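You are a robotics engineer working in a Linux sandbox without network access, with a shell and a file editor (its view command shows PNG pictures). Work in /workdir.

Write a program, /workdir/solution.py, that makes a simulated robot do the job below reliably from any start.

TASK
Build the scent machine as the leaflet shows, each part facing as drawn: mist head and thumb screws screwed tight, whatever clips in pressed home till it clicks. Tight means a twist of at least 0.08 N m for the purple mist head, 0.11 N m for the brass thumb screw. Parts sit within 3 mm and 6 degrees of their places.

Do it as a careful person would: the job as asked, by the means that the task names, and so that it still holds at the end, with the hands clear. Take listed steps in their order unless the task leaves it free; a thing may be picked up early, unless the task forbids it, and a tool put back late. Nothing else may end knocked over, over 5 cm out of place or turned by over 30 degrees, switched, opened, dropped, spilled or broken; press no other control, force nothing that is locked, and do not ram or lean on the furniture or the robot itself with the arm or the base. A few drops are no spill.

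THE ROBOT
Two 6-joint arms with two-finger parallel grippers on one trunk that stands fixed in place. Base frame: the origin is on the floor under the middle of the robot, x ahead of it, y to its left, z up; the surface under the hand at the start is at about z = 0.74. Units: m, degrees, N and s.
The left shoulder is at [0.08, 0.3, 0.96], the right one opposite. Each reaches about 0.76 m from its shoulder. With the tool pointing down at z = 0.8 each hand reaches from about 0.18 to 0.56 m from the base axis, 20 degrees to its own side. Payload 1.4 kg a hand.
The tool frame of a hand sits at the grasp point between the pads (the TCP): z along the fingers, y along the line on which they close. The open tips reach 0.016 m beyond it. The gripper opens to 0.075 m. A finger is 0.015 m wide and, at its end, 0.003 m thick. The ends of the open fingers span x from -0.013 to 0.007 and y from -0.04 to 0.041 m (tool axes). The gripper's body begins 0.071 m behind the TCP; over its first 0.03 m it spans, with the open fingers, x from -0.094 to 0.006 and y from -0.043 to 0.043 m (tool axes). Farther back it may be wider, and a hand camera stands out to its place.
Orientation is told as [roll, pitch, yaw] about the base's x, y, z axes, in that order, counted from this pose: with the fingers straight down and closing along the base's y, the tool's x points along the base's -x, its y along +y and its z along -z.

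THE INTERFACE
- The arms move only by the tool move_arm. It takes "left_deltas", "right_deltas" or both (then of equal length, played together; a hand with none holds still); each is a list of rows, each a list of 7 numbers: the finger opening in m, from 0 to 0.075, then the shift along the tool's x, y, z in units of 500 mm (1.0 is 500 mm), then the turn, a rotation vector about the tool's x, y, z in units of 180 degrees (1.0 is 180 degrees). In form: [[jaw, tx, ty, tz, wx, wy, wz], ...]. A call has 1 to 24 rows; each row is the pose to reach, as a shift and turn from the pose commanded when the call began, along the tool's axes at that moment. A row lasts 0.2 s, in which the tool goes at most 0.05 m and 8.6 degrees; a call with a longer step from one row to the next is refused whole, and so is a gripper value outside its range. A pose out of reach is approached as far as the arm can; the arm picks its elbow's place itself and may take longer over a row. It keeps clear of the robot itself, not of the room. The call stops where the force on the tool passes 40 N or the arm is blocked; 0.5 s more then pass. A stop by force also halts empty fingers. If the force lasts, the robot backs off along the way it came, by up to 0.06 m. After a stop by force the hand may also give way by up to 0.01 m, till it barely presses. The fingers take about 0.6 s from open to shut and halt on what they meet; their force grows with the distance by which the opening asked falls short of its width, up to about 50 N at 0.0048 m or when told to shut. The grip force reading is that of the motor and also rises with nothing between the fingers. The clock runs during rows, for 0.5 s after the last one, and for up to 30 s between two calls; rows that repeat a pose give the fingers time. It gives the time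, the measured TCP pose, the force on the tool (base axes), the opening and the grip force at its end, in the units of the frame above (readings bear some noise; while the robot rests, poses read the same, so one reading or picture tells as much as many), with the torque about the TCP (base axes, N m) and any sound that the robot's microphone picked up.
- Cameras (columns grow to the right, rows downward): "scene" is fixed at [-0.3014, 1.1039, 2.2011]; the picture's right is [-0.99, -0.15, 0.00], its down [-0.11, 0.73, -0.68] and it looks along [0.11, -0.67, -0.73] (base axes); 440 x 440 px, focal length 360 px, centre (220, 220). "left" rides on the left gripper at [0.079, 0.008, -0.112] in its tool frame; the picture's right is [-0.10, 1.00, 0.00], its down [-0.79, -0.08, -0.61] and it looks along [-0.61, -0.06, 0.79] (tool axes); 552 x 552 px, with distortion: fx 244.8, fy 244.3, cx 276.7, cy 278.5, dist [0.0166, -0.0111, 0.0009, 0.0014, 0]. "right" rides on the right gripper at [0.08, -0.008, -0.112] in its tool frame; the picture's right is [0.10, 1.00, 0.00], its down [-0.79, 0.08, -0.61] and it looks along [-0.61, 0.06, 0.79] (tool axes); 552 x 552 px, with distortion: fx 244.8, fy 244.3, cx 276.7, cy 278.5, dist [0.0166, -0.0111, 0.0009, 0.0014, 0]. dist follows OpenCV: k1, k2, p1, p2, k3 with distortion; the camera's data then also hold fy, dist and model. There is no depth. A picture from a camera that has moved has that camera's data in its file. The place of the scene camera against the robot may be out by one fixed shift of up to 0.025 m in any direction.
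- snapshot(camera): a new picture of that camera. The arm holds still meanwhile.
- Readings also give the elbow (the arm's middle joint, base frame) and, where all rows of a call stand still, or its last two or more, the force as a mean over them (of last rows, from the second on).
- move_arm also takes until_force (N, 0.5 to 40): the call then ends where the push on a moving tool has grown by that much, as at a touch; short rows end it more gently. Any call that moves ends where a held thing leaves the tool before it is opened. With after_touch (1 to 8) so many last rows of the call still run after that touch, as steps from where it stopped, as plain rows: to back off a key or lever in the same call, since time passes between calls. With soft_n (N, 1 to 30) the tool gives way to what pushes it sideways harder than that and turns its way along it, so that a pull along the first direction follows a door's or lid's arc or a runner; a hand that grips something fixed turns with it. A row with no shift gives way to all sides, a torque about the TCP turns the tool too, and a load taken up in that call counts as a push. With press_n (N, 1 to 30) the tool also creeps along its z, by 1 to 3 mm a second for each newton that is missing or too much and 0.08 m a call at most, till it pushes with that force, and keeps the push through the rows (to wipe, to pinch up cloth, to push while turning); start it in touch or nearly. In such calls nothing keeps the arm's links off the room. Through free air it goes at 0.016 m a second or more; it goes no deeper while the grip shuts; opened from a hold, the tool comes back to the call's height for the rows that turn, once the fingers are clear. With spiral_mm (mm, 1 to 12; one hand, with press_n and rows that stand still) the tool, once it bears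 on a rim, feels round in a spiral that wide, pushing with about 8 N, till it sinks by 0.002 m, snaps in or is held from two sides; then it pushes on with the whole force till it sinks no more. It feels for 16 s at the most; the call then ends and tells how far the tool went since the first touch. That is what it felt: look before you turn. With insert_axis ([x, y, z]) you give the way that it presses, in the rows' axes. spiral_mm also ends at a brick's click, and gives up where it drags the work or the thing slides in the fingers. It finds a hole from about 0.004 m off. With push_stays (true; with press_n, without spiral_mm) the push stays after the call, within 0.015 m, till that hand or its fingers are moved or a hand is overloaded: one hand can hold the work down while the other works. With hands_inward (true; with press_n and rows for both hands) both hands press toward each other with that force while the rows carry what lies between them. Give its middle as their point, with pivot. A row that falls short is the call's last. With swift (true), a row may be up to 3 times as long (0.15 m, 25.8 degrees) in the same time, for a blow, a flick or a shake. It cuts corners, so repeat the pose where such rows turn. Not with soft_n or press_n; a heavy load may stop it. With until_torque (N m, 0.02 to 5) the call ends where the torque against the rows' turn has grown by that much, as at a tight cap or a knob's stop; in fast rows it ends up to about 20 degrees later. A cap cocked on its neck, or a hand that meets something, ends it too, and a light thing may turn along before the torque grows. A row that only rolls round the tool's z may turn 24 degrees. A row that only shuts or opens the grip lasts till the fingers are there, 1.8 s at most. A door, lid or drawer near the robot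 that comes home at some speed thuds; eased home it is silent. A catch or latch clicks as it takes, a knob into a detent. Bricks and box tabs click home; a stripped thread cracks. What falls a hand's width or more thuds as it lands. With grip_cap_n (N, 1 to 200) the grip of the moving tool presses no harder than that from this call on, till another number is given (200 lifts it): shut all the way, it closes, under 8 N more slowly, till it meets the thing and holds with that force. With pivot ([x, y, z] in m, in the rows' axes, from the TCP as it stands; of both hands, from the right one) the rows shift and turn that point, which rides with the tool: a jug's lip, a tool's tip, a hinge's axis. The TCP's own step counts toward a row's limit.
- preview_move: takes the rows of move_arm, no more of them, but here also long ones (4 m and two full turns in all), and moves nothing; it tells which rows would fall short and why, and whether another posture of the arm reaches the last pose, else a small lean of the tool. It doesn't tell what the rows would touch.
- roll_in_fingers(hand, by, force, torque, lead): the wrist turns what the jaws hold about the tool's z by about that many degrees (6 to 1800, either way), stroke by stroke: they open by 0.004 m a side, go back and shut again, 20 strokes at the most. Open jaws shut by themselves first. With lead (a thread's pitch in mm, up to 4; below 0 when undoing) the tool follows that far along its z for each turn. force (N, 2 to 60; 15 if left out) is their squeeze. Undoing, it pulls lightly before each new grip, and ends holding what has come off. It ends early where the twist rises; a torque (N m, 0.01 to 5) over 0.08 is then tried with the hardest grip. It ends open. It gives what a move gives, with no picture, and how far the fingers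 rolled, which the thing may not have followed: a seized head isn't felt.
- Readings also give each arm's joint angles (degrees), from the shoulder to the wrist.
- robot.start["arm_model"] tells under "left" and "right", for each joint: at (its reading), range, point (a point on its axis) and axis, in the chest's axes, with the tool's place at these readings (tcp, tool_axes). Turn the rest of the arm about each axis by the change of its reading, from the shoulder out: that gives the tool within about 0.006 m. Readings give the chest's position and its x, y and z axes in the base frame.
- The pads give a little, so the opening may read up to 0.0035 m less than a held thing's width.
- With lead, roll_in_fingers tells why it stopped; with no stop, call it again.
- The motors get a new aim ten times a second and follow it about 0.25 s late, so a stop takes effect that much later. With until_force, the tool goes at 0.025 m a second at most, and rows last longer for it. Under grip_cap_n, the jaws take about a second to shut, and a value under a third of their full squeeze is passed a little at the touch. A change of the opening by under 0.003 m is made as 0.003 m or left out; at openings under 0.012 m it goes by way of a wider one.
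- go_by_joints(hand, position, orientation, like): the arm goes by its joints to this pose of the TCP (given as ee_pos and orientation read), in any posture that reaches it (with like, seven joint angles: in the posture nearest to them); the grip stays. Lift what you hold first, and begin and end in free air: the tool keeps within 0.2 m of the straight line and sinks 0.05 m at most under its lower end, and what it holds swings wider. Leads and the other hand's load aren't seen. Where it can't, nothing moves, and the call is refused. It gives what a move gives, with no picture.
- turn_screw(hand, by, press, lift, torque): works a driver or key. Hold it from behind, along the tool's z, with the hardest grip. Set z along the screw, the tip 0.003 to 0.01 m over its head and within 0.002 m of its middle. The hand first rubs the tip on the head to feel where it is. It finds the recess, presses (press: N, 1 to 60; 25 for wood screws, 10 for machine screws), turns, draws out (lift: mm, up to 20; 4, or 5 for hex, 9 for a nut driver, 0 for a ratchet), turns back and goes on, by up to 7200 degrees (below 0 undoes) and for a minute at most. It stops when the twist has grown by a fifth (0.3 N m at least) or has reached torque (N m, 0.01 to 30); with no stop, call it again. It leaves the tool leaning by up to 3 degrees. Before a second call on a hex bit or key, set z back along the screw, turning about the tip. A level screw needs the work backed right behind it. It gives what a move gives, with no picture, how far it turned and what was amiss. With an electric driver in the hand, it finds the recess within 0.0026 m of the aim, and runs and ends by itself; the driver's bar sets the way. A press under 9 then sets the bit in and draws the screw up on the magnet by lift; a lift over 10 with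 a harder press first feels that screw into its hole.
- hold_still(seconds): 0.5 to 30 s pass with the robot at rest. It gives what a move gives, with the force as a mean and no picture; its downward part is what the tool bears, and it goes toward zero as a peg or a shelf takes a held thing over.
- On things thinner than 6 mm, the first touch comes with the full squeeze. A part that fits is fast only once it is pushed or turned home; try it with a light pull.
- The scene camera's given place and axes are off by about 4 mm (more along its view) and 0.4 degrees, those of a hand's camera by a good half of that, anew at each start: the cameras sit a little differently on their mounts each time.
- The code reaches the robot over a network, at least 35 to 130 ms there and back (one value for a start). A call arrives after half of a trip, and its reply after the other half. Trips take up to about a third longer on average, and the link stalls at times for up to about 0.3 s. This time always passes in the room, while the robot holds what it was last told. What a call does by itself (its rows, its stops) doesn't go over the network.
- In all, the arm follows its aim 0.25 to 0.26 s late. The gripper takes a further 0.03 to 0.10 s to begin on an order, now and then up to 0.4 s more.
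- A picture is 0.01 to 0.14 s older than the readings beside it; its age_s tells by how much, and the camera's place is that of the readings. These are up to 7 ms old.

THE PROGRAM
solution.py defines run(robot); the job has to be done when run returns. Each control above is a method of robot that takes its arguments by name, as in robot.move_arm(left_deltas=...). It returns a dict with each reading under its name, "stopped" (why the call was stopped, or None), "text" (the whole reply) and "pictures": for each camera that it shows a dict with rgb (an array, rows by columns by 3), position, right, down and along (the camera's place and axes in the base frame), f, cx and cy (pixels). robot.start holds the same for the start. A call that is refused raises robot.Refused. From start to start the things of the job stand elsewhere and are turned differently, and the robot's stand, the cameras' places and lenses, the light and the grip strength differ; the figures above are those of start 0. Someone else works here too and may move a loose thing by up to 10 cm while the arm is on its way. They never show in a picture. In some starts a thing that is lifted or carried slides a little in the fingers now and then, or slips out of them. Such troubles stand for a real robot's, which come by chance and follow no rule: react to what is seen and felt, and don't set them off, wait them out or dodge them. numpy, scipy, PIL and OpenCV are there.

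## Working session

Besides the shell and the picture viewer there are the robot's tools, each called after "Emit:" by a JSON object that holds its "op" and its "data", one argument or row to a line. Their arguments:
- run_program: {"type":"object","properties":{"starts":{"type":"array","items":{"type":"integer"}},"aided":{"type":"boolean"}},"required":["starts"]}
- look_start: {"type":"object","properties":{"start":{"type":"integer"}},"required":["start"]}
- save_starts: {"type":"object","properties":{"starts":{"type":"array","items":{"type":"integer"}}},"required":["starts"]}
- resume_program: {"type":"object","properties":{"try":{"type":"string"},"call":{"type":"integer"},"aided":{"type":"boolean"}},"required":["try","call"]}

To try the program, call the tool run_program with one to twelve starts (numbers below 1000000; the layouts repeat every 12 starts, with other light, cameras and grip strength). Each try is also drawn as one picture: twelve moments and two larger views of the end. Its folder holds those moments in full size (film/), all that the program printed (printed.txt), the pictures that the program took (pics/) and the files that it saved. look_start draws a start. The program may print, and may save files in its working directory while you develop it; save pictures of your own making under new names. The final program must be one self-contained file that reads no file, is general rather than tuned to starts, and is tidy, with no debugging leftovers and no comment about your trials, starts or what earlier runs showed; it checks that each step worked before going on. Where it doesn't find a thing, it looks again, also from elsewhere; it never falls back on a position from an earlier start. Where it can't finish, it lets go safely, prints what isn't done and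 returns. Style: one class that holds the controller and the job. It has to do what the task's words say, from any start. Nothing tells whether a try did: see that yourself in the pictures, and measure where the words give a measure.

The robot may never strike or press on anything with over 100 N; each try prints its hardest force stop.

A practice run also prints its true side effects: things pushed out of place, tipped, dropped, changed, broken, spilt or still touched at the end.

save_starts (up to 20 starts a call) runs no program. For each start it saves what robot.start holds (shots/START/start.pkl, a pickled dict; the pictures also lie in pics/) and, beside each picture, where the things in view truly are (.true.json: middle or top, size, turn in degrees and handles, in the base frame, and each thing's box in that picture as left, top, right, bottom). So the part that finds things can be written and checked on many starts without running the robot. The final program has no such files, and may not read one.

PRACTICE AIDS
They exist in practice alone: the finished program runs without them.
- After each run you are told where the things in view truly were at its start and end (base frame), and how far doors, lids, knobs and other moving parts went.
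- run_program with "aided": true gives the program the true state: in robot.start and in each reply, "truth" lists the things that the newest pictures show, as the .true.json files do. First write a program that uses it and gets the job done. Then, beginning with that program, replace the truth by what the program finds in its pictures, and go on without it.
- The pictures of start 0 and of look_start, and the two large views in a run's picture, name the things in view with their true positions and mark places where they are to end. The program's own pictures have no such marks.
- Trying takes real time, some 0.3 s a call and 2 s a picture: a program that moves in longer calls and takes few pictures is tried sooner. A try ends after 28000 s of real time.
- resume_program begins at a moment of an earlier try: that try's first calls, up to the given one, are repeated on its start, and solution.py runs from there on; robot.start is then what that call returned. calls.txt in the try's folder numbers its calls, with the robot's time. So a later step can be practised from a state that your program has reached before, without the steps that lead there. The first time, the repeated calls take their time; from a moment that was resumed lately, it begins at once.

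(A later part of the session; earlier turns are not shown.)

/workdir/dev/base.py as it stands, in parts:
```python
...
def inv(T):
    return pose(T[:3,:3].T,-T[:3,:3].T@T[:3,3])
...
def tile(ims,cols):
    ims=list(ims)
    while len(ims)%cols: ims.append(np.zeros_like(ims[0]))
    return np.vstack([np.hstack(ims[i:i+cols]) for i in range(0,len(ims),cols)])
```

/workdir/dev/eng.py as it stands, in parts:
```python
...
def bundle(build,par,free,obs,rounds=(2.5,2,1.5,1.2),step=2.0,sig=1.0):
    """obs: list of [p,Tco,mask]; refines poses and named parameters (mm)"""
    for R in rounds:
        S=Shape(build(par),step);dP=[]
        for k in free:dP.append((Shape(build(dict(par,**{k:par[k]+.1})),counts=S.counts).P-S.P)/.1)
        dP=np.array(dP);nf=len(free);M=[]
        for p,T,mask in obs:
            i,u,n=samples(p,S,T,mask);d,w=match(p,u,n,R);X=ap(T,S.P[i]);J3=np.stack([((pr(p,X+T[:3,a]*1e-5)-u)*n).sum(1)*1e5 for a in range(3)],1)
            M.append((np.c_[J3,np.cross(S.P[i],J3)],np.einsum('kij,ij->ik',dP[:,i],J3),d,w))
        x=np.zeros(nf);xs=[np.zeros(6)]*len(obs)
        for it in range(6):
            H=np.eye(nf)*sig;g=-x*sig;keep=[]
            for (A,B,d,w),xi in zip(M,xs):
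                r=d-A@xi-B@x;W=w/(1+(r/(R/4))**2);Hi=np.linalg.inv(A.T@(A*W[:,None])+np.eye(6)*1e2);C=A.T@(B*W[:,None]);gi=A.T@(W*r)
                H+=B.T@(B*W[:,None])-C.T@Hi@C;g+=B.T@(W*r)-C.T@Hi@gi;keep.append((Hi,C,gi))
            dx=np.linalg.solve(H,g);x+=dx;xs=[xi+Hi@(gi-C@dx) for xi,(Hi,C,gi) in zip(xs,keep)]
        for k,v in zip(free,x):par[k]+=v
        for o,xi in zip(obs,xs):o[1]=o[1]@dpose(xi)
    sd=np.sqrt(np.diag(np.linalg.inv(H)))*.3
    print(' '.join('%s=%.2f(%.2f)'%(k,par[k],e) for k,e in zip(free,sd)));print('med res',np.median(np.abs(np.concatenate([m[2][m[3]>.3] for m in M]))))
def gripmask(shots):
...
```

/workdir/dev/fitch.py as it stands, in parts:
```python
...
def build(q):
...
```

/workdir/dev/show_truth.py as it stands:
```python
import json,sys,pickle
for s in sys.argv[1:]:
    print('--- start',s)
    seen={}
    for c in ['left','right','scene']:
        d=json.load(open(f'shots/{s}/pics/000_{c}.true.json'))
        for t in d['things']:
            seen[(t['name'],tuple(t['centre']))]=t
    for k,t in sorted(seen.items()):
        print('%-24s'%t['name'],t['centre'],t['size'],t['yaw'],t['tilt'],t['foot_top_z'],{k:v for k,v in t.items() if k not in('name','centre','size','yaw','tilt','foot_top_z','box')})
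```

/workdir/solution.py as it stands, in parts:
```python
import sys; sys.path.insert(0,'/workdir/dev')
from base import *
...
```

View /workdir/pics/m.png

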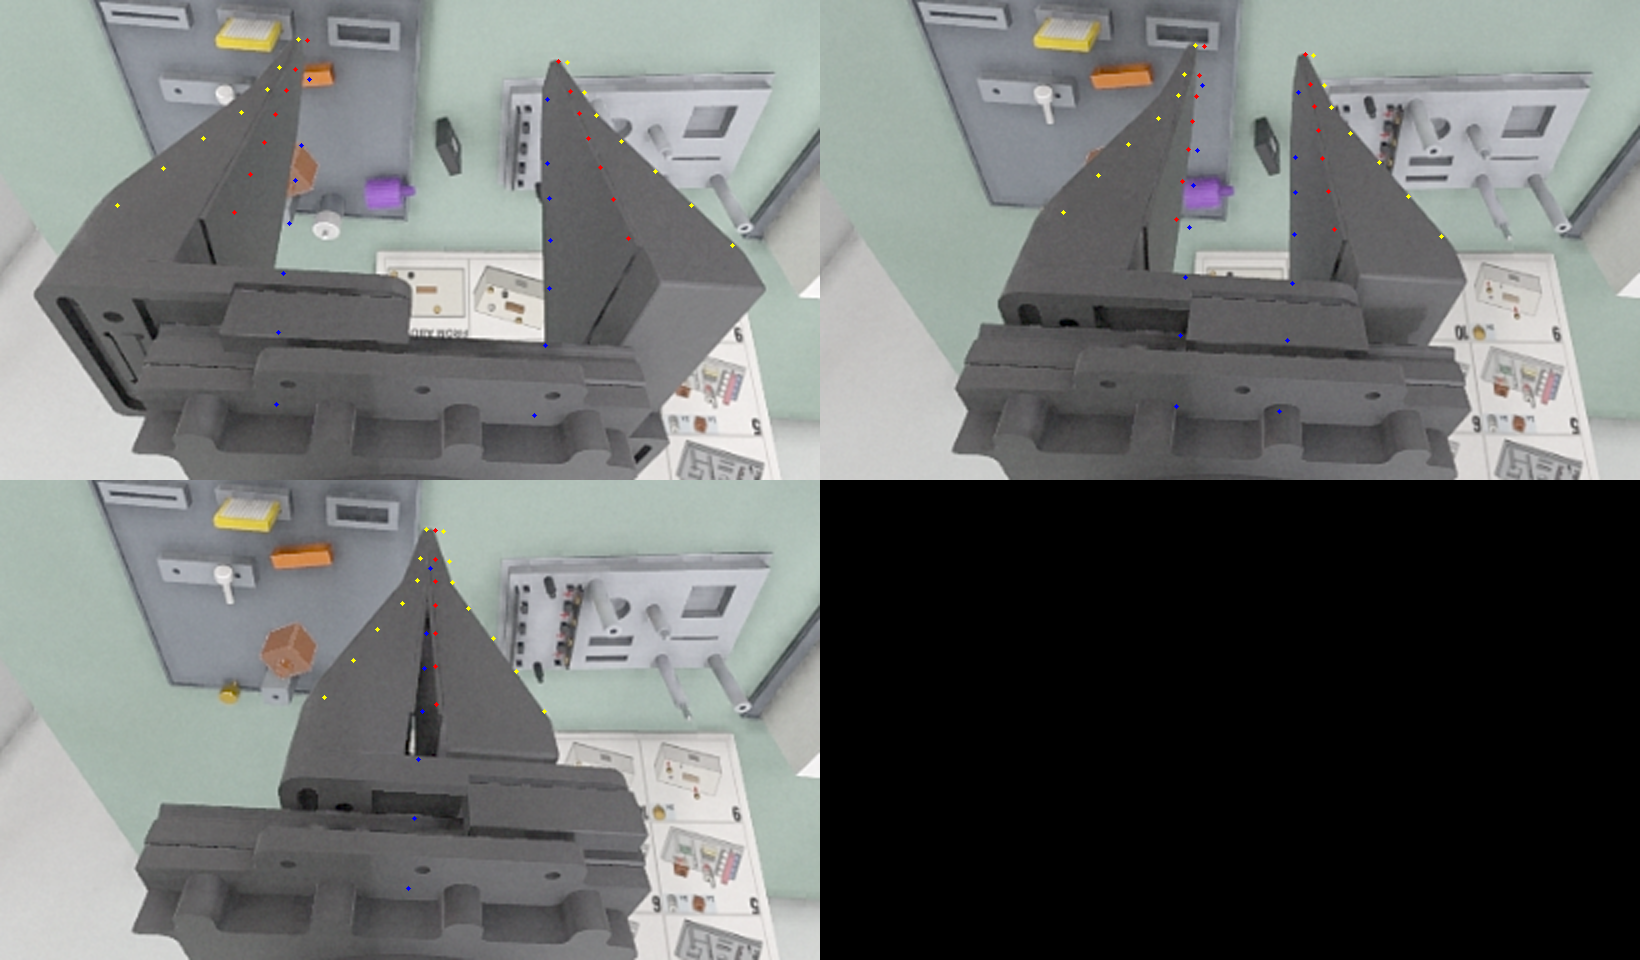

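```bash
mkdir -p /workdir/src && cd /workdir/src && cat > a_geom.py <<'EOF'
"""Builds the scent machine with two arms, guided by the hand cameras.

Lengths are in mm and angles in degrees, in the robot's base axes with the table top at z = 0.
Poses are 4x4 matrices; most helpers also take stacks of them.
"""
from functools import lru_cache
from types import SimpleNamespace

import cv2
import numpy as np
from numpy.linalg import inv, norm
from scipy.spatial.transform import Rotation

# ---------------------------------------------------------------- rigid motions


def at(x=0.0, y=0.0, z=0.0):
    """A pure shift."""
    p = np.stack(np.broadcast_arrays(x, y, z), -1)
    T = np.zeros(p.shape[:-1] + (4, 4)) + np.eye(4)
    T[..., :3, 3] = p
    return T


def about(axis, degrees):
    """A pure turn about the x, y or z axis."""
    a, k = np.radians(degrees), "xyz".index(axis)
    i, j = (k + 1) % 3, (k + 2) % 3
    T = np.zeros(np.shape(a) + (4, 4)) + np.eye(4)
    T[..., i, i] = T[..., j, j] = np.cos(a)
    T[..., j, i], T[..., i, j] = np.sin(a), -np.sin(a)
    return T


def apply(T, points):
    return points @ np.swapaxes(T[..., :3, :3], -1, -2) + T[..., None, :3, 3]


def nudged(T, step):
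    """T shifted by step[:3] and turned about its own origin by the rotation vector step[3:]."""
    step = np.asarray(step, float)
    turn = Rotation.from_rotvec(step[..., 3:].reshape(-1, 3), degrees=True).as_matrix()
    out = at(*np.moveaxis(T[..., :3, 3] + step[..., :3], -1, 0))
    out[..., :3, :3] = turn.reshape(step.shape[:-1] + (3, 3)) @ T[..., :3, :3]
    return out


def step_between(A, B):
    """The step with which nudged() takes A to B."""
    turn = B[..., :3, :3] @ np.swapaxes(A[..., :3, :3], -1, -2)
    w = Rotation.from_matrix(turn.reshape(-1, 3, 3)).as_rotvec(degrees=True)
    return np.concatenate([B[..., :3, 3] - A[..., :3, 3], w.reshape(turn.shape[:-1])], -1)


def apart(A, B):
    """Distance and angle between two poses."""
    step = step_between(A, B)
    return norm(step[..., :3], axis=-1), norm(step[..., 3:], axis=-1)


def unit(v):
    return v / (norm(v, axis=-1, keepdims=True) + 1e-12)


def slope(v):
    """The angle of a unit vector from straight up."""
    return np.degrees(np.arccos(np.clip(v[..., 2], -1, 1)))


def levelled(T, z):
    """T set upright at the height z."""
    return at(T[0, 3], T[1, 3], z) @ about("z", np.degrees(np.arctan2(T[1, 0], T[0, 0])))


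def spread(shift, turn):
    """A pose covariance from standard deviations (numbers, or one for each axis)."""
    return np.diag(np.r_[np.ones(3) * shift, np.ones(3) * turn] ** 2)


def carried(cov, T):
    """A pose covariance in the axes that T leads to."""
    R = np.kron(np.eye(2), T[:3, :3])
    return R @ cov @ R.T


# ---------------------------------------------------------------- the arms

SIDE = {"left": 1.0, "right": -1.0}
OTHER = {"left": "right", "right": "left"}
TABLE_HEIGHT = 740.0
DOWN = about("y", 180)
JOINT_MIN = np.array([-148.0, -88, 2, -88, 2, -118])
JOINT_MAX = np.array([173.0, 118, 175, 88, 178, 118])
SHOULDER_X, SHOULDER_Y, SHOULDER_Z, SHOULDER_OUT = 60.0, 300.0, 220.0, 20.0
UPPER_ARM, FOREARM, FOREARM_RISE, WRIST = 264.0, 245.0, 60.0, 74.0
WRIST_TO_TCP = np.array([44.0, 0.0, 166.3])


def forward(hand, q):
    """The tool pose for six joint angles."""
    s = SIDE[hand]
    q1, q2, q3, q4, q5, q6 = np.moveaxis(np.asarray(q, float), -1, 0)
    return (at(SHOULDER_X, s * SHOULDER_Y, SHOULDER_Z) @ about("z", -s * q1) @ at(SHOULDER_OUT)
            @ about("y", q2) @ at(z=UPPER_ARM) @ about("y", q3 - 90) @ at(FOREARM, 0, FOREARM_RISE)
            @ about("y", q4 - 90) @ at(z=-WRIST) @ about("x", s * (q5 - 90)) @ about("z", s * q6)
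            @ DOWN @ at(*WRIST_TO_TCP))


def inverse(hand, T):
    """Joint angles for a tool pose, and the room left to the limits (below 0: out of reach)."""
    s, R = SIDE[hand], T[..., :3, :3]
    wrist = T[..., :3, 3] - R @ WRIST_TO_TCP - [SHOULDER_X, s * SHOULDER_Y, SHOULDER_Z]
    heading = np.arctan2(wrist[..., 1], wrist[..., 0])
    c, n = np.cos(heading), np.sin(heading)

    def in_arm_plane(v):
        return v[..., 0] * c + v[..., 1] * n, v[..., 1] * c - v[..., 0] * n, v[..., 2]

    out, left, up = in_arm_plane(R[..., 2])
    roll, pitch = np.arcsin(np.clip(left, -1, 1)), np.arctan2(-out, -up)
    cp, sp = np.cos(pitch), np.sin(pitch)
    out, left, up = in_arm_plane(-R[..., 0])
    spin = np.arctan2(left * np.cos(roll) + (out * sp + up * cp) * np.sin(roll), out * cp - up * sp)
    reach = np.hypot(wrist[..., 0], wrist[..., 1]) - SHOULDER_OUT + WRIST * sp
    height = wrist[..., 2] + WRIST * cp
    lower, span = np.hypot(FOREARM, FOREARM_RISE), np.hypot(reach, height)
    bend = np.arccos(np.clip((span ** 2 - UPPER_ARM ** 2 - lower ** 2) / (2 * UPPER_ARM * lower), -1, 1))
    q2 = np.arctan2(reach, height) - np.arctan2(lower * np.sin(bend), UPPER_ARM + lower * np.cos(bend))
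    q3 = bend + np.arctan2(FOREARM_RISE, FOREARM)
    q = np.degrees(np.stack([-s * heading, q2, q3, pitch + np.pi - q2 - q3, np.pi / 2 + s * roll, s * spin], -1))
    return q, np.minimum(np.minimum(q - JOINT_MIN, JOINT_MAX - q).min(-1), UPPER_ARM + lower - span)


def joint_errors(errors, q):
    """What the joint readings miss: an offset each, and the give of the arm under its own weight."""
    upper = np.sin(np.radians(q[..., 1]))
    lower = np.sin(np.radians(q[..., 1] + q[..., 2] - 10))
    tool = np.sin(np.radians(q[..., 1] + q[..., 2] + q[..., 3]))
    load = np.stack([0 * tool, upper + 0.6 * lower + 0.25 * tool, lower + 0.4 * tool, tool], -1)
    out = errors[..., :6] + 0 * q
    out[..., :4] += errors[..., 5:9] * load
    return out


def true_pose(hand, errors, q):
    """Where the tool truly is; errors holds 6 joint offsets, 3 gives and the arm's shift."""
    return at(*np.moveaxis(errors[..., 9:12], -1, 0)) @ forward(hand, q + joint_errors(errors, q))


def joints_for(hand, errors, T):
    """The joint readings at which the tool is truly at T."""
    q = inverse(hand, at(*-errors[9:12]) @ T)[0]
    return q - joint_errors(errors, q - errors[:6])


# ---------------------------------------------------------------- solids made of convex pieces


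def prism(low, high, colour, sharp=True, rims=True):
    """A convex piece between two rings of corners, both counter-clockwise seen from the second."""
    return SimpleNamespace(corners=np.array([low, high], float), colour=colour, sharp=sharp, rims=rims)


def rectangle(x0, x1, y0, y1, z):
    return [(x0, y0, z), (x1, y0, z), (x1, y1, z), (x0, y1, z)]


def box(length, width, z0, z1, colour, x=0.0, y=0.0):
    sides = x - length / 2, x + length / 2, y - width / 2, y + width / 2
    return prism(rectangle(*sides, z0), rectangle(*sides, z1), colour)


def rounded_box(length, width, radius, z0, z1, colour):
    a = np.radians(np.arange(4)[:, None] * 90 + [0, 45, 90]).ravel()
    middles = np.repeat([(1, 1), (-1, 1), (-1, -1), (1, -1)], 3, 0) * [length / 2 - radius, width / 2 - radius]
    ring = middles + radius * np.c_[np.cos(a), np.sin(a)]
    return prism(np.c_[ring, 0 * a + z0], np.c_[ring, 0 * a + z1], colour, sharp=False)


def cylinder(diameter, z0, z1, colour, x=0.0, y=0.0, top=None):
    a = np.radians(np.arange(0, 360, 18) + 9)
    rings = [np.c_[x + 0.504 * d * np.cos(a), y + 0.504 * d * np.sin(a), 0 * a + z]
             for d, z in ((diameter, z0), (top or diameter, z1))]
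    return prism(*rings, colour, sharp=False)


def disc(diameter, z, colour, x=0.0, y=0.0):
    """A round mark or hole on an upper face."""
    return cylinder(diameter, z - 0.8, z + 0.1, colour, x, y)


def patch(length, width, z, colour, x=0.0, y=0.0):
    """A square-cornered mark or pocket on an upper face."""
    return box(length, width, z - 0.8, z + 0.1, colour, x, y)


def placed(T, pieces):
    return [prism(*apply(T, p.corners), p.colour, p.sharp, p.rims) for p in pieces]


def solid(pieces, spacing=1.5):
    """Bounding planes and edge samples of a union of convex pieces."""
    planes, edges, count = [], [], 0
    for piece in pieces:
        low, high = piece.corners
        n = len(low)
        ring, on = np.arange(n), (np.arange(n) + 1) % n
        side = unit(np.cross(low[on] - low, high - low))
        up = np.tile(unit(np.cross(low[1] - low[0], low[2] - low[1])), (n, 1))
        normals = np.r_[side, up[:1], -up[:1]]
        planes.append(np.resize(np.c_[normals, (normals * np.r_[low, high[:1], low[:1]]).sum(1)], (22, 4)))
        kinds = [(on, on + n, side, side[on], piece.sharp)]
        if piece.rims:
            kinds += [(ring, on, side, -up, True), (ring + n, on + n, side, up, True)]
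        edges += [np.c_[a + count, b + count, n1, n2, np.full(n, sharp)] for a, b, n1, n2, sharp in kinds]
        count += 2 * n
    corners, edges = np.concatenate([p.corners.reshape(-1, 3) for p in pieces]), np.concatenate(edges)
    length = norm(corners[edges[:, 1].astype(int)] - corners[edges[:, 0].astype(int)], axis=1)
    repeats = np.where(edges[:, 8] > 0, np.ceil(length / spacing), np.round(length / spacing)).astype(int)
    repeats[length < 1] = 0
    share = np.concatenate([(np.arange(k) + 0.5) / k for k in repeats if k])
    edges, length = np.repeat(edges, repeats, 0), np.repeat(length / np.maximum(repeats, 1), repeats)
    ends = edges[:, :2].astype(int)
    along = corners[ends[:, 1]] - corners[ends[:, 0]]
    points = corners[ends[:, 0]] + share[:, None] * along
    centres = np.array([p.corners.mean((0, 1)) for p in pieces])
    shape = SimpleNamespace(pieces=pieces, planes=np.array(planes), corners=corners, centres=centres,
                            radii=np.array([norm(p.corners - c, axis=2).max() for p, c in zip(pieces, centres)]),
                            radius=norm(corners, axis=1).max(), templates=None)
    keep = depth_in(shape, points) < 0.3
    shape.points, shape.tangents, shape.lengths = points[keep], unit(along[keep]), length[keep]
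    shape.normals, shape.sharp = edges[keep, 2:8].reshape(-1, 2, 3), edges[keep, 8] > 0
    shape.ends, shape.share = ends[keep], share[keep]  #DBG
    return shape


def depth_in(shape, points):
    """How deep each point lies in a solid; below 0 it is at least that far outside."""
    flat = points.reshape(-1, 3)
    depth = [(planes[:, 3] - flat @ planes[:, :3].T).min(1) for planes in shape.planes]
    return np.max(depth, 0).reshape(points.shape[:-1])


def cast(shape, origins, rays):
    """How far each ray runs till it enters a solid, and which piece it meets there."""
    origins = np.broadcast_to(origins, rays.shape)
    along = rays @ shape.centres.T - (rays * origins).sum(1)[:, None]
    away = (shape.centres ** 2).sum(1) - 2 * origins @ shape.centres.T + (origins ** 2).sum(1)[:, None]
    i, k = np.nonzero(away - along ** 2 < shape.radii ** 2)
    planes = shape.planes[k]
    gap = planes[..., 3] - 0.05 - np.einsum("ijk,ik->ij", planes[..., :3], origins[i])
    rate = np.einsum("ijk,ik->ij", planes[..., :3], rays[i]) + 1e-12
    enter = np.where(rate < 0, gap / rate, 0).max(1)
    hit = enter < np.where(rate > 0, gap / rate, np.inf).min(1)
    run = np.full(along.shape, np.inf)
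    run[i[hit], k[hit]] = enter[hit]
    return run.min(1), run.argmin(1)


def skin(pieces, spacing):
    """Points strewn over the faces of some pieces."""
    points = []
    for piece in pieces:
        low, high = piece.corners
        rings = list(np.linspace(low, high, int(norm(high - low, axis=1).max() / spacing) + 2))
        for cap in piece.corners if piece.rims else ():
            rings += list(np.linspace(cap, cap * 0 + cap.mean(0), int(norm(cap.std(0)) / spacing) + 2)[1:])
        for ring in rings:
            for a, b in zip(ring, np.roll(ring, -1, 0)):
                points += list(np.linspace(a, b, int(norm(b - a) / spacing) + 1, endpoint=False))
    points = np.array(points)
    return points[np.unique(np.round(points / (0.6 * spacing)), axis=0, return_index=True)[1]]


EOF
cd /workdir; python3 - <<'EOF'
import pickle,numpy as np,cv2
import sys; sys.path.insert(0,'src')
from a_geom import *
np.set_printoptions(precision=2,suppress=True,linewidth=170)
from scipy.spatial.transform import Rotation as Rot
for s in range(12):
    S=pickle.load(open(f'shots/{s}/start.pkl','rb'))
    if s==0: print(S.keys())
    out=[]
    for h in SIDE:
        T=at(*(np.array(S[h+'_ee_pos'])*1e3-[0,0,740]));T[:3,:3]=Rot.from_euler('xyz',S[h+'_orientation'],degrees=True).as_matrix()@DOWN[:3,:3]
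        p=S['pictures'][h];C=at(*(np.array(p['position'])*1e3-[0,0,740]));C[:3,:3]=Rot.from_matrix(np.array([p['right'],p['down'],p['along']]).T).as_matrix()
        M=inv(T)@C;q=np.delete(S[h+'_joint angles'],2)
        out+=[M[:3,3],Rot.from_matrix(M[:3,:3]).as_rotvec(degrees=True),step_between(forward(h,q),T)[:3].round(1)]
    print(s,S['chest position'],*out)
EOF
```

```text
dict_keys(['stopped', 'text', 'clock', 'left_ee_pos', 'left_orientation', 'left_force', 'left_torque', 'left_gripper_width', 'left_grip_force', 'left_joint angles', 'left_elbow', 'right_ee_pos', 'right_orientation', 'right_force', 'right_torque', 'right_gripper_width', 'right_grip_force', 'right_joint angles', 'right_elbow', 'chest position', 'chest axes', 'pictures', 'arm_model'])
0 [0.0001, 0.0, 0.9601] [  78.66    7.2  -112.19] [-28.5  -31.33  91.78] [ 0.1  0.2 -0. ] [  80.05   -7.91 -111.06] [-30.62 -27.7   81.04] [-0.3  0.2  0.1]
1 [0.0, 0.0001, 0.9599] [  78.98    8.02 -112.23] [-28.48 -31.27  91.81] [ 0.1 -0.3  0.1] [  79.48   -7.86 -111.36] [-30.54 -27.67  81.11] [-0.1 -0.1 -0. ]
2 [-0.0001, 0.0, 0.96] [  79.57    7.23 -112.16] [-28.4  -31.35  91.83] [-0.2 -0.6 -0.2] [  79.37   -6.99 -111.03] [-30.53 -27.77  81.09] [-0.3 -0.4 -0.1]
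3 [0.0001, -0.0, 0.9601] [  78.88    7.86 -112.12] [-28.4  -31.51  91.75] [ 0.3 -0.1  0. ] [  79.73   -7.94 -111.12] [-30.57 -27.85  81.1 ] [-0.  -0.2  0.3]
4 [0.0002, -0.0, 0.9601] [  79.98    8.2  -112.55] [-28.36 -31.26  91.75] [ 0.1  0.2 -0.1] [  79.38   -7.97 -110.68] [-30.6  -27.63  81.08] [ 0.  -0.4  0.2]
5 [-0.0, -0.0, 0.9599] [  79.49    7.06 -112.26] [-28.5  -31.3   91.71] [-0.2 -0.   0. ] [  79.78   -7.62 -110.98] [-30.61 -27.73  81.09] [-0.1 -0.2  0.3]
6 [-0.0001, 0.0001, 0.96] [  79.88    7.85 -112.35] [-28.53 -31.36  91.85] [ 0.2 -0.3  0.2] [  79.21   -7.54 -110.96] [-30.65 -27.68  81.23] [ 0.  -0.3  0.2]
7 [-0.0002, 0.0, 0.9602] [  80.38    7.8  -112.46] [-28.41 -31.26  91.63] [ 0.2 -0.2 -0.1] [  78.97   -7.82 -111.5 ] [-30.56 -27.65  80.95] [-0.2 -0.1 -0.3]
8 [0.0001, 0.0001, 0.96] [  78.99    8.16 -112.47] [-28.54 -31.34  91.84] [ 0.1 -0.4 -0.1] [  79.88   -8.67 -110.76] [-30.69 -27.72  81.12] [-0.1  0.  -0.1]
9 [-0.0001, -0.0001, 0.9601] [  79.84    7.32 -112.27] [-28.37 -31.42  91.83] [ 0.6 -0.2  0.3] [  79.8    -7.57 -111.15] [-30.41 -27.75  81.13] [-0.  -0.2  0. ]
10 [0.0001, 0.0002, 0.96] [  79.27    8.14 -112.38] [-28.4  -31.38  91.79] [ 0.2 -0.1  0.2] [  79.3    -8.46 -110.92] [-30.48 -27.76  81.15] [-0.6 -0.1  0.4]
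11 [-0.0002, -0.0001, 0.9601] [  79.5     8.48 -112.66] [-28.53 -31.3   91.76] [ 0.1 -0.3 -0.1] [  79.31   -8.29 -110.81] [-30.61 -27.65  81.14] [-0.7 -0.1  0.1]
```

Emit:
{"op": "save_starts", "data": {
  "starts": [12,25,38,111,1000,5005,77777,123456]
}}

```text
shots/12: start.pkl, pics/000_scene.true.json, pics/000_right.true.json, pics/000_left.true.json
shots/25: start.pkl, pics/000_scene.true.json, pics/000_right.true.json, pics/000_left.true.json
shots/38: start.pkl, pics/000_scene.true.json, pics/000_right.true.json, pics/000_left.true.json
shots/111: start.pkl, pics/000_scene.true.json, pics/000_right.true.json, pics/000_left.true.json
shots/1000: start.pkl, pics/000_scene.true.json, pics/000_right.true.json, pics/000_left.true.json
shots/5005: start.pkl, pics/000_scene.true.json, pics/000_right.true.json, pics/000_left.true.json
shots/77777: start.pkl, pics/000_scene.true.json, pics/000_right.true.json, pics/000_left.true.json
shots/123456: start.pkl, pics/000_scene.true.json, pics/000_right.true.json, pics/000_left.true.json
```

```bash
cd /workdir; python3 - <<'EOF'
import pickle,numpy as np,cv2,json
import sys; sys.path.insert(0,'src')
from a_geom import *
np.set_printoptions(precision=2,suppress=True,linewidth=170)
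from scipy.spatial.transform import Rotation as Rot
ims=[]
for s in (0,12,25,38,111,1000,5005,77777,123456):
    S=pickle.load(open(f'shots/{s}/start.pkl','rb'))
    out=[]
    for h in SIDE:
        T=at(*(np.array(S[h+'_ee_pos'])*1e3-[0,0,740]));T[:3,:3]=Rot.from_euler('xyz',S[h+'_orientation'],degrees=True).as_matrix()@DOWN[:3,:3]
        p=S['pictures'][h];C=at(*(np.array(p['position'])*1e3-[0,0,740]));C[:3,:3]=Rot.from_matrix(np.array([p['right'],p['down'],p['along']]).T).as_matrix()
        M=inv(T)@C;q=np.delete(S[h+'_joint angles'],2)
        out+=[M[:3,3],T[:3,3].round(),p['f']]
    d=json.load(open(f'shots/{s}/pics/000_right.true.json'))
    print(s,s%12,S['chest position'],*out,[(t['centre'],t['yaw']) for t in d['things'] if 'chassis' in t['name']])
    ims.append(cv2.resize(S['pictures']['right']['rgb'][:,:,::-1],(380,380),interpolation=cv2.INTER_AREA))
cv2.imwrite('pics/m.png',np.vstack([np.hstack(ims[i:i+3]) for i in (0,3,6)]))
EOF
for s in 1 2 3 4 5; do python3 dev/show_truth.py $s | grep chassis | cut -c1-90; done
```

```text
0 0 [0.0001, 0.0, 0.9601] [  78.66    7.2  -112.19] [307. 300. 246.] 244.8 [  80.05   -7.91 -111.06] [ 296. -311.  246.] 244.8 [([0.51, -0.123, 0.784], 97.0)]
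12 0 [-0.0, 0.0001, 0.9601] [  79.74    7.16 -112.38] [306. 301. 245.] 244.8 [  79.41   -7.69 -110.62] [ 256. -298.  246.] 244.8 [([0.51, -0.123, 0.784], 97.0)]
25 1 [0.0001, 0.0001, 0.9599] [  79.08    8.21 -112.28] [310. 367. 244.] 244.8 [  79.8    -7.97 -111.14] [ 176. -531.  248.] 244.8 [([0.575, -0.077, 0.784], 43.0)]
38 2 [0.0001, 0.0001, 0.9602] [  79.88    8.02 -112.04] [278. 441. 245.] 244.8 [  78.89   -8.05 -110.83] [ 332. -213.  246.] 244.8 [([0.586, 0.016, 0.784], -174.0)]
111 3 [0.0001, 0.0002, 0.96] [  78.88    8.26 -112.52] [302. 388. 242.] 244.8 [  79.15   -8.31 -110.88] [ 195. -521.  245.] 244.8 [([0.537, -0.105, 0.784], 160.0)]
1000 4 [0.0001, 0.0001, 0.9601] [  78.77    8.1  -112.3 ] [292. 409. 244.] 244.8 [  79.99   -7.96 -110.54] [ 219. -512.  246.] 244.8 [([0.559, -0.075, 0.784], -162.0)]
5005 1 [0.0002, 0.0, 0.96] [  79.88    7.22 -112.34] [311. 366. 244.] 244.8 [  79.13   -7.39 -111.13] [ 319. -298.  246.] 244.8 [([0.575, -0.077, 0.784], 43.0)]
77777 5 [-0.0001, 0.0001, 0.9601] [  78.78    7.97 -112.41] [303. 383. 243.] 244.8 [  79.89   -8.1  -110.76] [ 192. -523.  247.] 244.8 [([0.604, -0.113, 0.784], -119.0)]
123456 0 [0.0001, -0.0, 0.96] [  79.03    7.44 -112.27] [273.  -3. 247.] 244.8 [  80.08   -7.87 -110.82] [ 260. -296.  246.] 244.8 [([0.51, -0.123, 0.784], 97.0)]
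scent machine chassis    [0.575, -0.077, 0.784] [0.23, 0.135, 0.089] 43.0 0 [0.74, 0.829] 
scent machine chassis    [0.586, 0.016, 0.784] [0.23, 0.135, 0.089] -174.0 0 [0.74, 0.829]
scent machine chassis    [0.537, -0.105, 0.784] [0.23, 0.135, 0.089] 160.0 0 [0.74, 0.829]
scent machine chassis    [0.559, -0.075, 0.784] [0.23, 0.135, 0.089] -162.0 0 [0.74, 0.829
scent machine chassis    [0.604, -0.113, 0.784] [0.23, 0.135, 0.089] -119.0 0 [0.74, 0.829
```

View /workdir/pics/m.png

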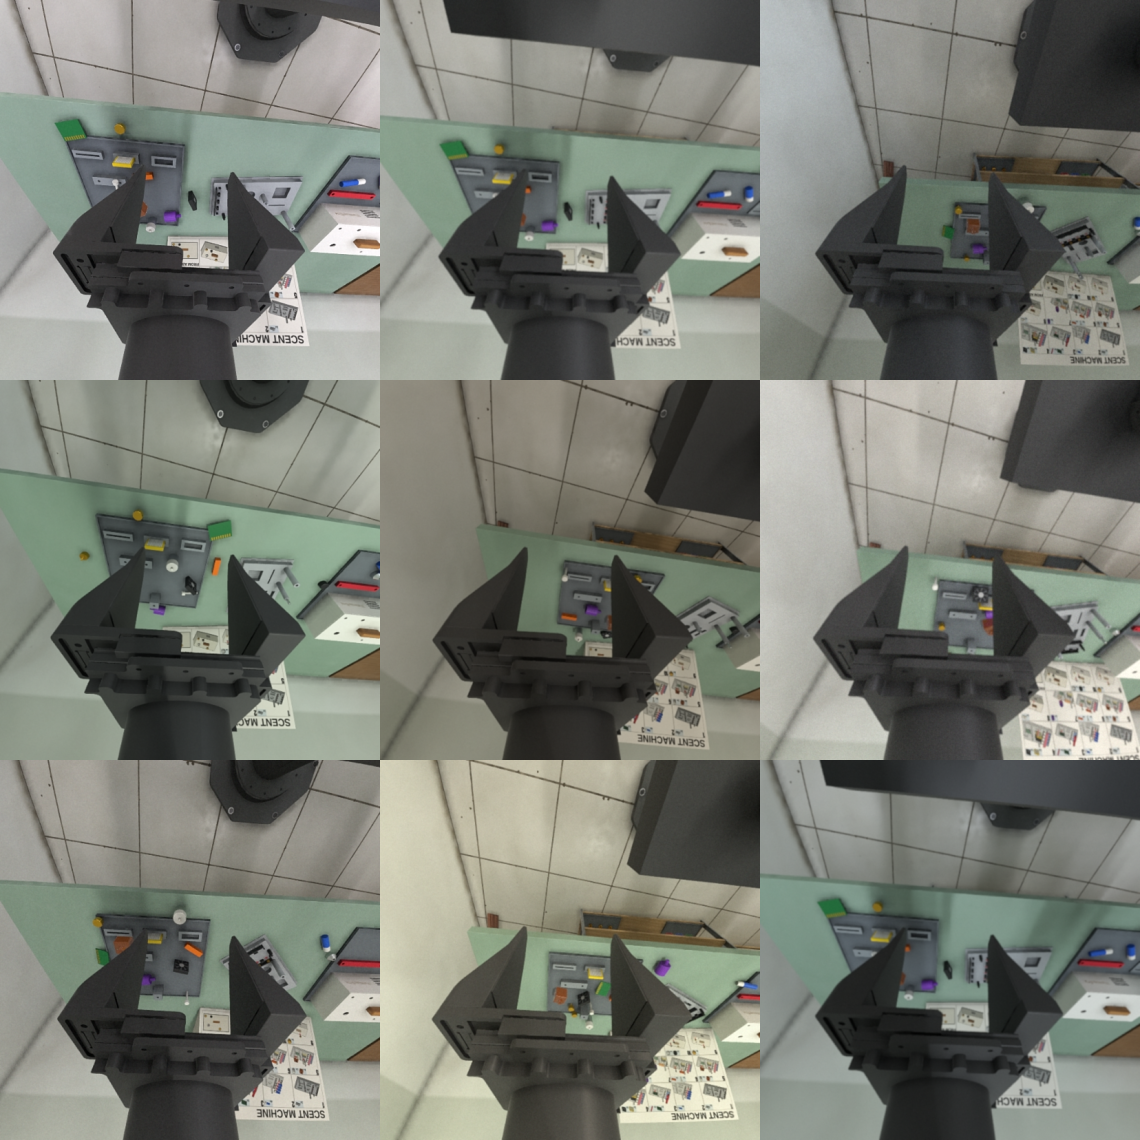

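```bash
cd /workdir/src && cat > b_shapes.py <<'EOF'
# ---------------------------------------------------------------- the kit and the gripper

DECK = 17.0


def chassis_pieces():
    pieces = [box(230, 135, 0, 3.5, "grey"), box(221, 122, 3.5, DECK, "grey"),
              patch(37.1, 37.1, DECK, "grey", 70, 25), disc(28, DECK, "grey", -10, 18),
              patch(41, 13, DECK, "grey", -6, -22), patch(41, 9, DECK, "grey", -6, -46),
              patch(51, 3.4, DECK, None, 68, -20),
              cylinder(12, DECK, 74, "grey", 47, -47), cylinder(6, 74, 89, "grey", 47, -47),
              cylinder(12, DECK, 47.4, "grey", 24, 18), cylinder(6, 47.4, 54.3, "grey", 24, 18)]
    for x, y in ((-32, 48), (98, -48)):
        pieces += [cylinder(13, DECK, 77, "grey", x, y), disc(5.5, 77, None, x, y)]
    for s in (-1, 1):
        pieces += [box(3, 97.5, DECK, 31, "black", -73.2 + 27.5 * s),
                   cylinder(8.6, DECK, 31.8, "black", -73.2, 53.5 * s), cylinder(6, 31.8, 39, "black", -73.2, 53.5 * s)]
        pieces += [box(5.7, width, DECK, 24.5, "black", -73.2 + 19 * s, y)
                   for y, width in ((-47.5, 2.7), (-25.5, 9.9), (0, 9.9), (25.5, 9.9), (47.5, 2.7))]
    return pieces


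def tray_pieces(fittings):
    pieces = [box(260, 280, 0, 6, "grey")]
    for s in (-1, 1):
        pieces += [box(260, 3.5, 6, 10, "grey", 0, 138.25 * s), box(3.5, 273, 6, 10, "grey", 128.25 * s)]
    if not fittings:
        return pieces + [box(66, 122, 6, 11, "grey", -83, -70)] + [
            patch(52.4, 10.3, 11, "grey", -83, y) for y in (-115, -85, -55, -25)]
    for x, length, width, top, slot in ((-85, 56, 26, 18, (41.5, 13.5)), (0, 56, 22, 18, (41.5, 9.5)),
                                        (85, 64, 18, 17, (51.5, 3.9))):
        pieces += [box(length, width, 6, top, "grey", x, -100), patch(*slot, top, None, x, -100)]
    return pieces + [box(80, 24, 6, 20, "grey", 50, -30), disc(6, 20, None, 24, -30), disc(6, 20, None, 76, -30),
                     box(26, 26, 6, 46, "grey", 0, 100), disc(7, 46, None, 0, 100)]


EOF
cat > c_vision.py <<'EOF'
# ---------------------------------------------------------------- seeing

EDGE_NOISE = 0.6  # pixels, for one of many neighbouring edge samples


def project(view, points):
    """Pixels and depths of points in a view."""
    local = (points - view.T[:3, 3]) @ view.T[:3, :3]
    depth = np.maximum(local[..., 2], 1.0)
    return local[..., :2] / depth[..., None] * view.focal + view.centre, depth


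def pick_pixels(image, pixels):
    """The values of an image at the nearest pixels, taken from its border beyond it."""
    k = np.clip(pixels + 0.5, 0, len(image) - 1).astype(np.intp)
    return image[k[..., 1], k[..., 0]]


def in_sight(view, points, things):
    """Which points are inside the picture and hidden neither by the gripper nor by these things."""
    clear = pick_pixels(view.free, project(view, points)[0]) > 0
    eye = view.T[:3, 3]
    for thing in things:
        i = np.flatnonzero(clear)
        rays, middle = points[i] - eye, thing.T[:3, 3] - eye
        distance = norm(rays, axis=1)
        rays /= distance[:, None]
        near = middle @ middle - (rays @ middle) ** 2 < thing.shape.radius ** 2
        if near.any():
            run = cast(thing.shape, apply(inv(thing.T), eye[None])[0], rays[near] @ thing.T[:3, :3])[0]
            clear[i[near]] = run > distance[near] - 3
    return clear


def visible_edges(view, shape, T, others):
    """The edge samples of a solid that a view shows, and which way is outward at its outline."""
    eye = apply(inv(T), view.T[None, :3, 3])[0]
    rays = shape.points - eye
    facing = np.einsum("ijk,ik->ij", shape.normals, rays) < 0
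    i = np.flatnonzero((facing[:, 0] != facing[:, 1]) | facing[:, 0] & shape.sharp)
    i = i[in_sight(view, apply(T, shape.points[i]), others)]
    i = i[cast(shape, eye, unit(rays[i]))[0] > norm(rays[i], axis=1) - 1]
    return i, facing[i, 0] != facing[i, 1]


def match_edges(view, pixels, normals, reach):
    """How far along its normal each sample finds an edge in the picture, and how clear that is."""
    steps = np.arange(-reach - 1, reach + 1.1, 0.5)
    across = normals[:, None, ::-1] * [0.8, -0.8]
    lines = pixels[:, None] + steps[:, None] * normals[:, None]
    profile = sum(cv2.remap(view.image, (lines + k * across).astype("f4"), None, cv2.INTER_CUBIC) for k in (-1, 0, 1))
    change = norm(profile[:, 2:] - profile[:, :-2], axis=2) / 3
    peaks = (change[:, 1:-1] >= change[:, :-2]) & (change[:, 1:-1] > change[:, 2:])
    merit = peaks * np.sqrt(change[:, 1:-1]) * np.exp(-(steps[2:-2] / reach) ** 2)
    best = merit.argmax(1)
    a, b, c = (change[np.arange(len(best)), best + k] for k in range(3))
    offset = steps[best + 2] + 0.25 * (a - c) / np.minimum(a - 2 * b + c, -1e-6)
    return offset, (merit.max(1) > 0) * np.clip((b - 4) / 12, 0, 1)


def edge_terms(view, shape, T, samples, pivot, reach):
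    """For edge samples: how a nudge about the pivot moves them in the picture, and where they should be."""
    i, outline = samples
    points, R = apply(T, shape.points[i]), T[:3, :3]
    pixels, depth = project(view, points)
    rays = points - view.T[:3, 3]
    sideways = unit(np.cross(rays, shape.tangents[i] @ R.T))
    sideways *= np.where((sideways * (shape.normals[i].sum(1) @ R.T)).sum(1) < 0, -1, 1)[:, None]
    flat = (sideways @ view.T[:3, :3])[:, :2]
    rate = sideways * (view.focal[0] / depth / (norm(flat, axis=1) + 1e-6))[:, None]
    offset, clarity = match_edges(view, pixels, unit(flat), reach)
    size = shape.lengths[i] * view.focal[0] / depth * norm(np.cross(unit(rays), shape.tangents[i] @ R.T), axis=1)
    return np.c_[rate, np.radians(np.cross(points - pivot, rate)), outline], offset, clarity, np.minimum(size / 2, 1)


def fit_edges(pairs, T, cov, reaches=(3, 2, 2, 1.5, 1.5), prior=None):
    """Moves the pose T till the edges fixed to it match the pictures.

    pairs holds (view, solid, its pose in T, things that may hide it). The pose is drawn toward
    prior (T if none) with the covariance cov. A seventh unknown takes up the blur that makes
    outlines seem wider or narrower. Gives the pose, its covariance, the share of the edges that
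    were found, and their number.
    """
    prior = T if prior is None else prior
    stiffness = np.diag(np.r_[np.zeros(6), 1 / 0.2 ** 2])
    stiffness[:6, :6] = inv(cov)
    result = SimpleNamespace(T=T, cov=cov, support=0.0, count=0.0, information=np.zeros((6, 6)))
    for k, reach in enumerate(reaches):
        if k % 3 == 0:
            seen = [visible_edges(view, shape, T @ place, others) for view, shape, place, others in pairs]
        terms = [edge_terms(view, shape, T @ place, samples, T[:3, 3], reach)
                 for (view, shape, place, _), samples in zip(pairs, seen) if len(samples[0])]
        if not terms:
            return result
        J, offset, clarity, size = map(np.concatenate, zip(*terms))
        pull, step = stiffness @ np.r_[step_between(T, prior), 0], np.zeros(7)
        for scale in (reach / 2, reach / 3, reach / 4):
            weight = clarity * size / (1 + ((offset - J @ step) / scale) ** 2) / EDGE_NOISE ** 2
            H = J.T @ (J * weight[:, None]) + stiffness
            step = np.linalg.solve(H, J.T @ (weight * offset) + pull)
        T = nudged(T, step[:6])
    found = np.sqrt(clarity) * (np.abs(offset - J @ step) < 0.8)
    result.T, result.cov, result.count = T, inv(H)[:6, :6], size.sum()
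    result.support = (found * size).sum() / (size.sum() + 5)
    result.information = inv(result.cov) - stiffness[:6, :6]
    return result


EOF
cat > /workdir/dev/build.py <<'EOF'
"""python3 dev/build.py [final]: joins src/*.py into dev/main.py (and, with 'final', strips #DBG lines into solution.py)"""
import glob,sys
src=''.join(open(f).read() for f in sorted(glob.glob('/workdir/src/[a-z]_*.py')))
open('/workdir/dev/main.py','w').write(src)
if 'final' in sys.argv:
    open('/workdir/solution.py','w').write(''.join(l for l in src.splitlines(True) if '#DBG' not in l).rstrip()+'\n')
EOF
cat > /workdir/dev/off.py <<'EOF'
# offline helpers on top of main.py
import sys,pickle,time;sys.path.insert(0,'/workdir/dev')
import main
from main import *
np.set_printoptions(precision=2,suppress=True,linewidth=170)
def mmT(T): T=T.copy();T[:3,3]=T[:3,3]*1e3-[0,0,740];return T
def camT(p):
    C=at(*(np.array(p['position'])*1e3-[0,0,740]));C[:3,:3]=Rotation.from_matrix(np.array([p['right'],p['down'],p['along']]).T).as_matrix();return C
def tile(ims,cols):
    ims=list(ims)
    while len(ims)%cols: ims.append(np.zeros_like(ims[0]))
    return np.vstack([np.hstack(ims[i:i+cols]) for i in range(0,len(ims),cols)])
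def crop(view,P,half,items=(),n=300,label='',others=(),gamma=.8):
    """zoomed crop about world point P with edge overlays; items=(shape,T)"""
    u,d=project(view,np.asarray(P,float));r=half*view.focal[0]/d;k=n/(2*r)
    M=np.array([[k,0,n/2-k*u[0]],[0,k,n/2-k*u[1]]]);im=cv2.warpAffine(view.image,M,(n,n),flags=cv2.INTER_CUBIC)
    im=np.ascontiguousarray((np.clip(im/255,0,1)**gamma*255).astype('u1')[...,::-1])
    for j,(shape,T) in enumerate(items):
        i,_=visible_edges(view,shape,T,[o for o in others if o.T is not T])
        for x in project(view,apply(T,shape.points[i]))[0]@M[:,:2].T+M[:,2]: cv2.circle(im,(int(x[0]*16),int(x[1]*16)),11,((0,255,255),(255,0,255))[j>0],-1,cv2.LINE_AA,4)
    im=np.ascontiguousarray(im[::-1,::-1]);cv2.putText(im,label,(3,12),0,.4,(255,255,255),1)
    return im
def show(ims,cols,name='m'): cv2.imwrite(f'/workdir/pics/{name}.png',tile(ims,cols))
def rawview(p):
    K=np.array([[p['f'],0,p['cx']],[0,p['fy'],p['cy']],[0,0,1]])
    m=cv2.initUndistortRectifyMap(K,np.array(p['dist']),None,K,(552,552),cv2.CV_32FC2)[0]
    im=cv2.GaussianBlur(cv2.remap(p['rgb'].astype('f4'),m,None,cv2.INTER_CUBIC),(0,0),.5)
    free=np.zeros((552,552),'u1');free[4:-4,4:-4]=1
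    return SimpleNamespace(image=im,T=camT(p),focal=K[[0,1],[0,1]],centre=K[:2,2],free=free,hand=p.get('hand'))
def bundle(build,par,free,obs,rounds=(2.5,2,1.5,1.2),sig=1.0,spacing=1.5,quiet=False):
    """obs: list of namespaces(pairs=[(view,key,others)],T,cov,prior); build(par,key)->pieces. refines poses and parameters"""
    for R in rounds:
        cache={};M=[]
        for o in obs:
            rows=[]
            for view,key,others in o.pairs:
                if key not in cache:
                    S=solid(build(par,key),spacing);dP=[]
                    for k in free:
                        dV=(np.concatenate([p.corners.reshape(-1,3) for p in build(dict(par,**{k:par[k]+.1}),key)])-S.corners)/.1
                        dP.append(dV[S.ends[:,0]]*(1-S.share[:,None])+dV[S.ends[:,1]]*S.share[:,None])
                    cache[key]=S,np.array(dP)
                S,dP=cache[key];sm=visible_edges(view,S,o.T,others)
                if not len(sm[0]):continue
                J,d,c,sz=edge_terms(view,S,o.T,sm,o.T[:3,3],R)
                rows.append((J[:,:6],np.einsum('kij,ij->ik',dP[:,sm[0]],J[:,:3]@o.T[:3,:3]),d,c*sz/.36))
            if rows:M.append((o,*map(np.concatenate,zip(*rows))))
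        x=np.zeros(len(free));xs=[np.zeros(6)]*len(M)
        for it in range(6):
            H=np.eye(len(free))*sig;g=-x*sig;keep=[]
            for (o,A,B,d,w),xi in zip(M,xs):
                r=d-A@xi-B@x;W=w/(1+(r/(R/4))**2);P=inv(o.cov);Hi=inv(A.T@(A*W[:,None])+P);C=A.T@(B*W[:,None]);gi=A.T@(W*r)+P@(step_between(o.T,o.prior)-xi)
                H+=B.T@(B*W[:,None])-C.T@Hi@C;g+=B.T@(W*r)-C.T@Hi@gi;keep.append((Hi,C,gi))
            dx=np.linalg.solve(H,g);x+=dx;xs=[xi+Hi@(gi-C@dx) for xi,(Hi,C,gi) in zip(xs,keep)]
        for k,v in zip(free,x):par[k]+=v
        for m,xi in zip(M,xs):m[0].T=nudged(m[0].T,xi)
    sd=np.sqrt(np.diag(inv(H)))
    if not quiet:print(' '.join('%s=%.2f(%.2f)'%(k,par[k],e) for k,e in zip(free,sd)),'| med res %.2f'%np.median(np.abs(np.concatenate([m[3][m[4]>.5] for m in M]))))
EOF
cd /workdir/dev; python3 build.py; python3 - <<'EOF'
from off import *
A=pickle.load(open('../runs/008_start0/shots.pkl','rb'))
print([(p['hand'],p['tag'] if isinstance(p['tag'],str) else 'x',p['w']) for p in A]);print(A[0]['tag'])
EOF
cat ../runs/008_start0/solution.py
```

```text
[('left', 'x', 0.0751), ('right', 'x', 0.0751), ('left', 'x', 0.0751), ('right', 'x', 0.0), ('left', 'x', 0.0751), ('right', 'x', 0.0745), ('left', 'x', 0.0751), ('right', 'x', 0.0), ('left', 'x', 0.0751), ('right', 'x', 0.03), ('left', 'x', 0.0751), ('right', 'x', 0.0748), ('left', 'x', 0.0751), ('right', 'x', 0.0748)]
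(0, 0.075)
import sys; sys.path.insert(0,'/workdir/dev')
from base import *
def run(robot):
    b=Bot(robot);log=open('log.txt','w')
    P=np.array([.42,-.05,1.0])
    L=pose(rz(-65)@ry(-65)@DOWN,[.42,.08,1.06]);print(ik('left',L),file=log)
    b.joints('left',L)
    for yaw,w in ((0,.075),(0,0),(90,.075),(90,0.0),(90,0.03),(45,.075),(-70,.075)):
        T=pose(rz(yaw)@DOWN,[.42,-.12,.93]);b.jaw['right']=w
        b.joints('right',T);b.grip('right',w);p=b.snap('left',(yaw,w));p['other']=b.T('right');b.snap('right',(yaw,w))
    b.joints('left',pose(DOWN,[.3,.3,.98]))
    # small-step response
    h='right'
    for T in (pose(rz(20)@DOWN,[.42,-.15,.88]),pose(rz(20)@ry(-30)@DOWN,[.55,-.3,.85])):
      b.joints(h,T);print('arrive',((b.T(h)-T)[:3,3]*1e3),file=log)
      for ax in range(3):
        for d in (1,1,1,1,1,-1,-1,-1,-1,-1,-1,-1,3,3,-3,-3):
            A=b.T(h);e=np.eye(3)[ax]*d*1e-3
            b.line(h,pose(A[:3,:3],A[:3,3]+e));B=b.T(h)
            print(ax,d,((B-A)[:3,3]*1e3).round(1),np.degrees(logR(B[:3,:3]@A[:3,:3].T)).round(1),b.r[h+'_force'],file=log)
    b.save()
```

```bash
cd /workdir/dev; cat > fitfinger.py <<'EOF'
from off import *
ZS=[16,6,-8,-28,-50]
par=dict(z0=16,a0=-3,b0=6,i0=0,o0=2.5,a1=-12,b1=6,i1=0,o1=3.2,a2=-21,b2=6,i2=0,o2=4.5,a3=-39,b3=6,i3=.7,o3=13,a4=-72,b4=6,i4=2,o4=21)
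def build(p,jaw):
    P=[]
    for s in(-1,1):
        R=[rectangle(p['a%d'%k],p['b%d'%k],*sorted((s*(jaw/2+p['i%d'%k]),s*(jaw/2+p['o%d'%k]))),p['z0'] if k==0 else z) for k,z in enumerate(ZS)]
        P+=[prism(R[k+1],R[k],None,rims=False) for k in range(4)]
        top=np.array(R[0]);P.append(prism(top-[0,0,.9],top,None))
    return P
def ori(p): return mmT(p['T'])
obs=[];own=[]
A=pickle.load(open('../runs/008_start0/shots.pkl','rb'))
for a,b in zip(A[::2],A[1::2]):
    v=rawview(a);v.free[300:]=0;T=mmT(a['other']);obs.append(SimpleNamespace(pairs=[(v,round(b['w']*1e3,1),[])],T=T,prior=T,cov=spread(30,5)))
if __name__=='__main__':
    show([crop(o.pairs[0][0],apply(o.T,np.array([[-20,0,-25.]]))[0],75,[(solid(build(par,o.pairs[0][1])),o.T)],380,gamma=.5) for o in obs],4)
EOF
python3 fitfinger.py
```

```text
(no output)
```

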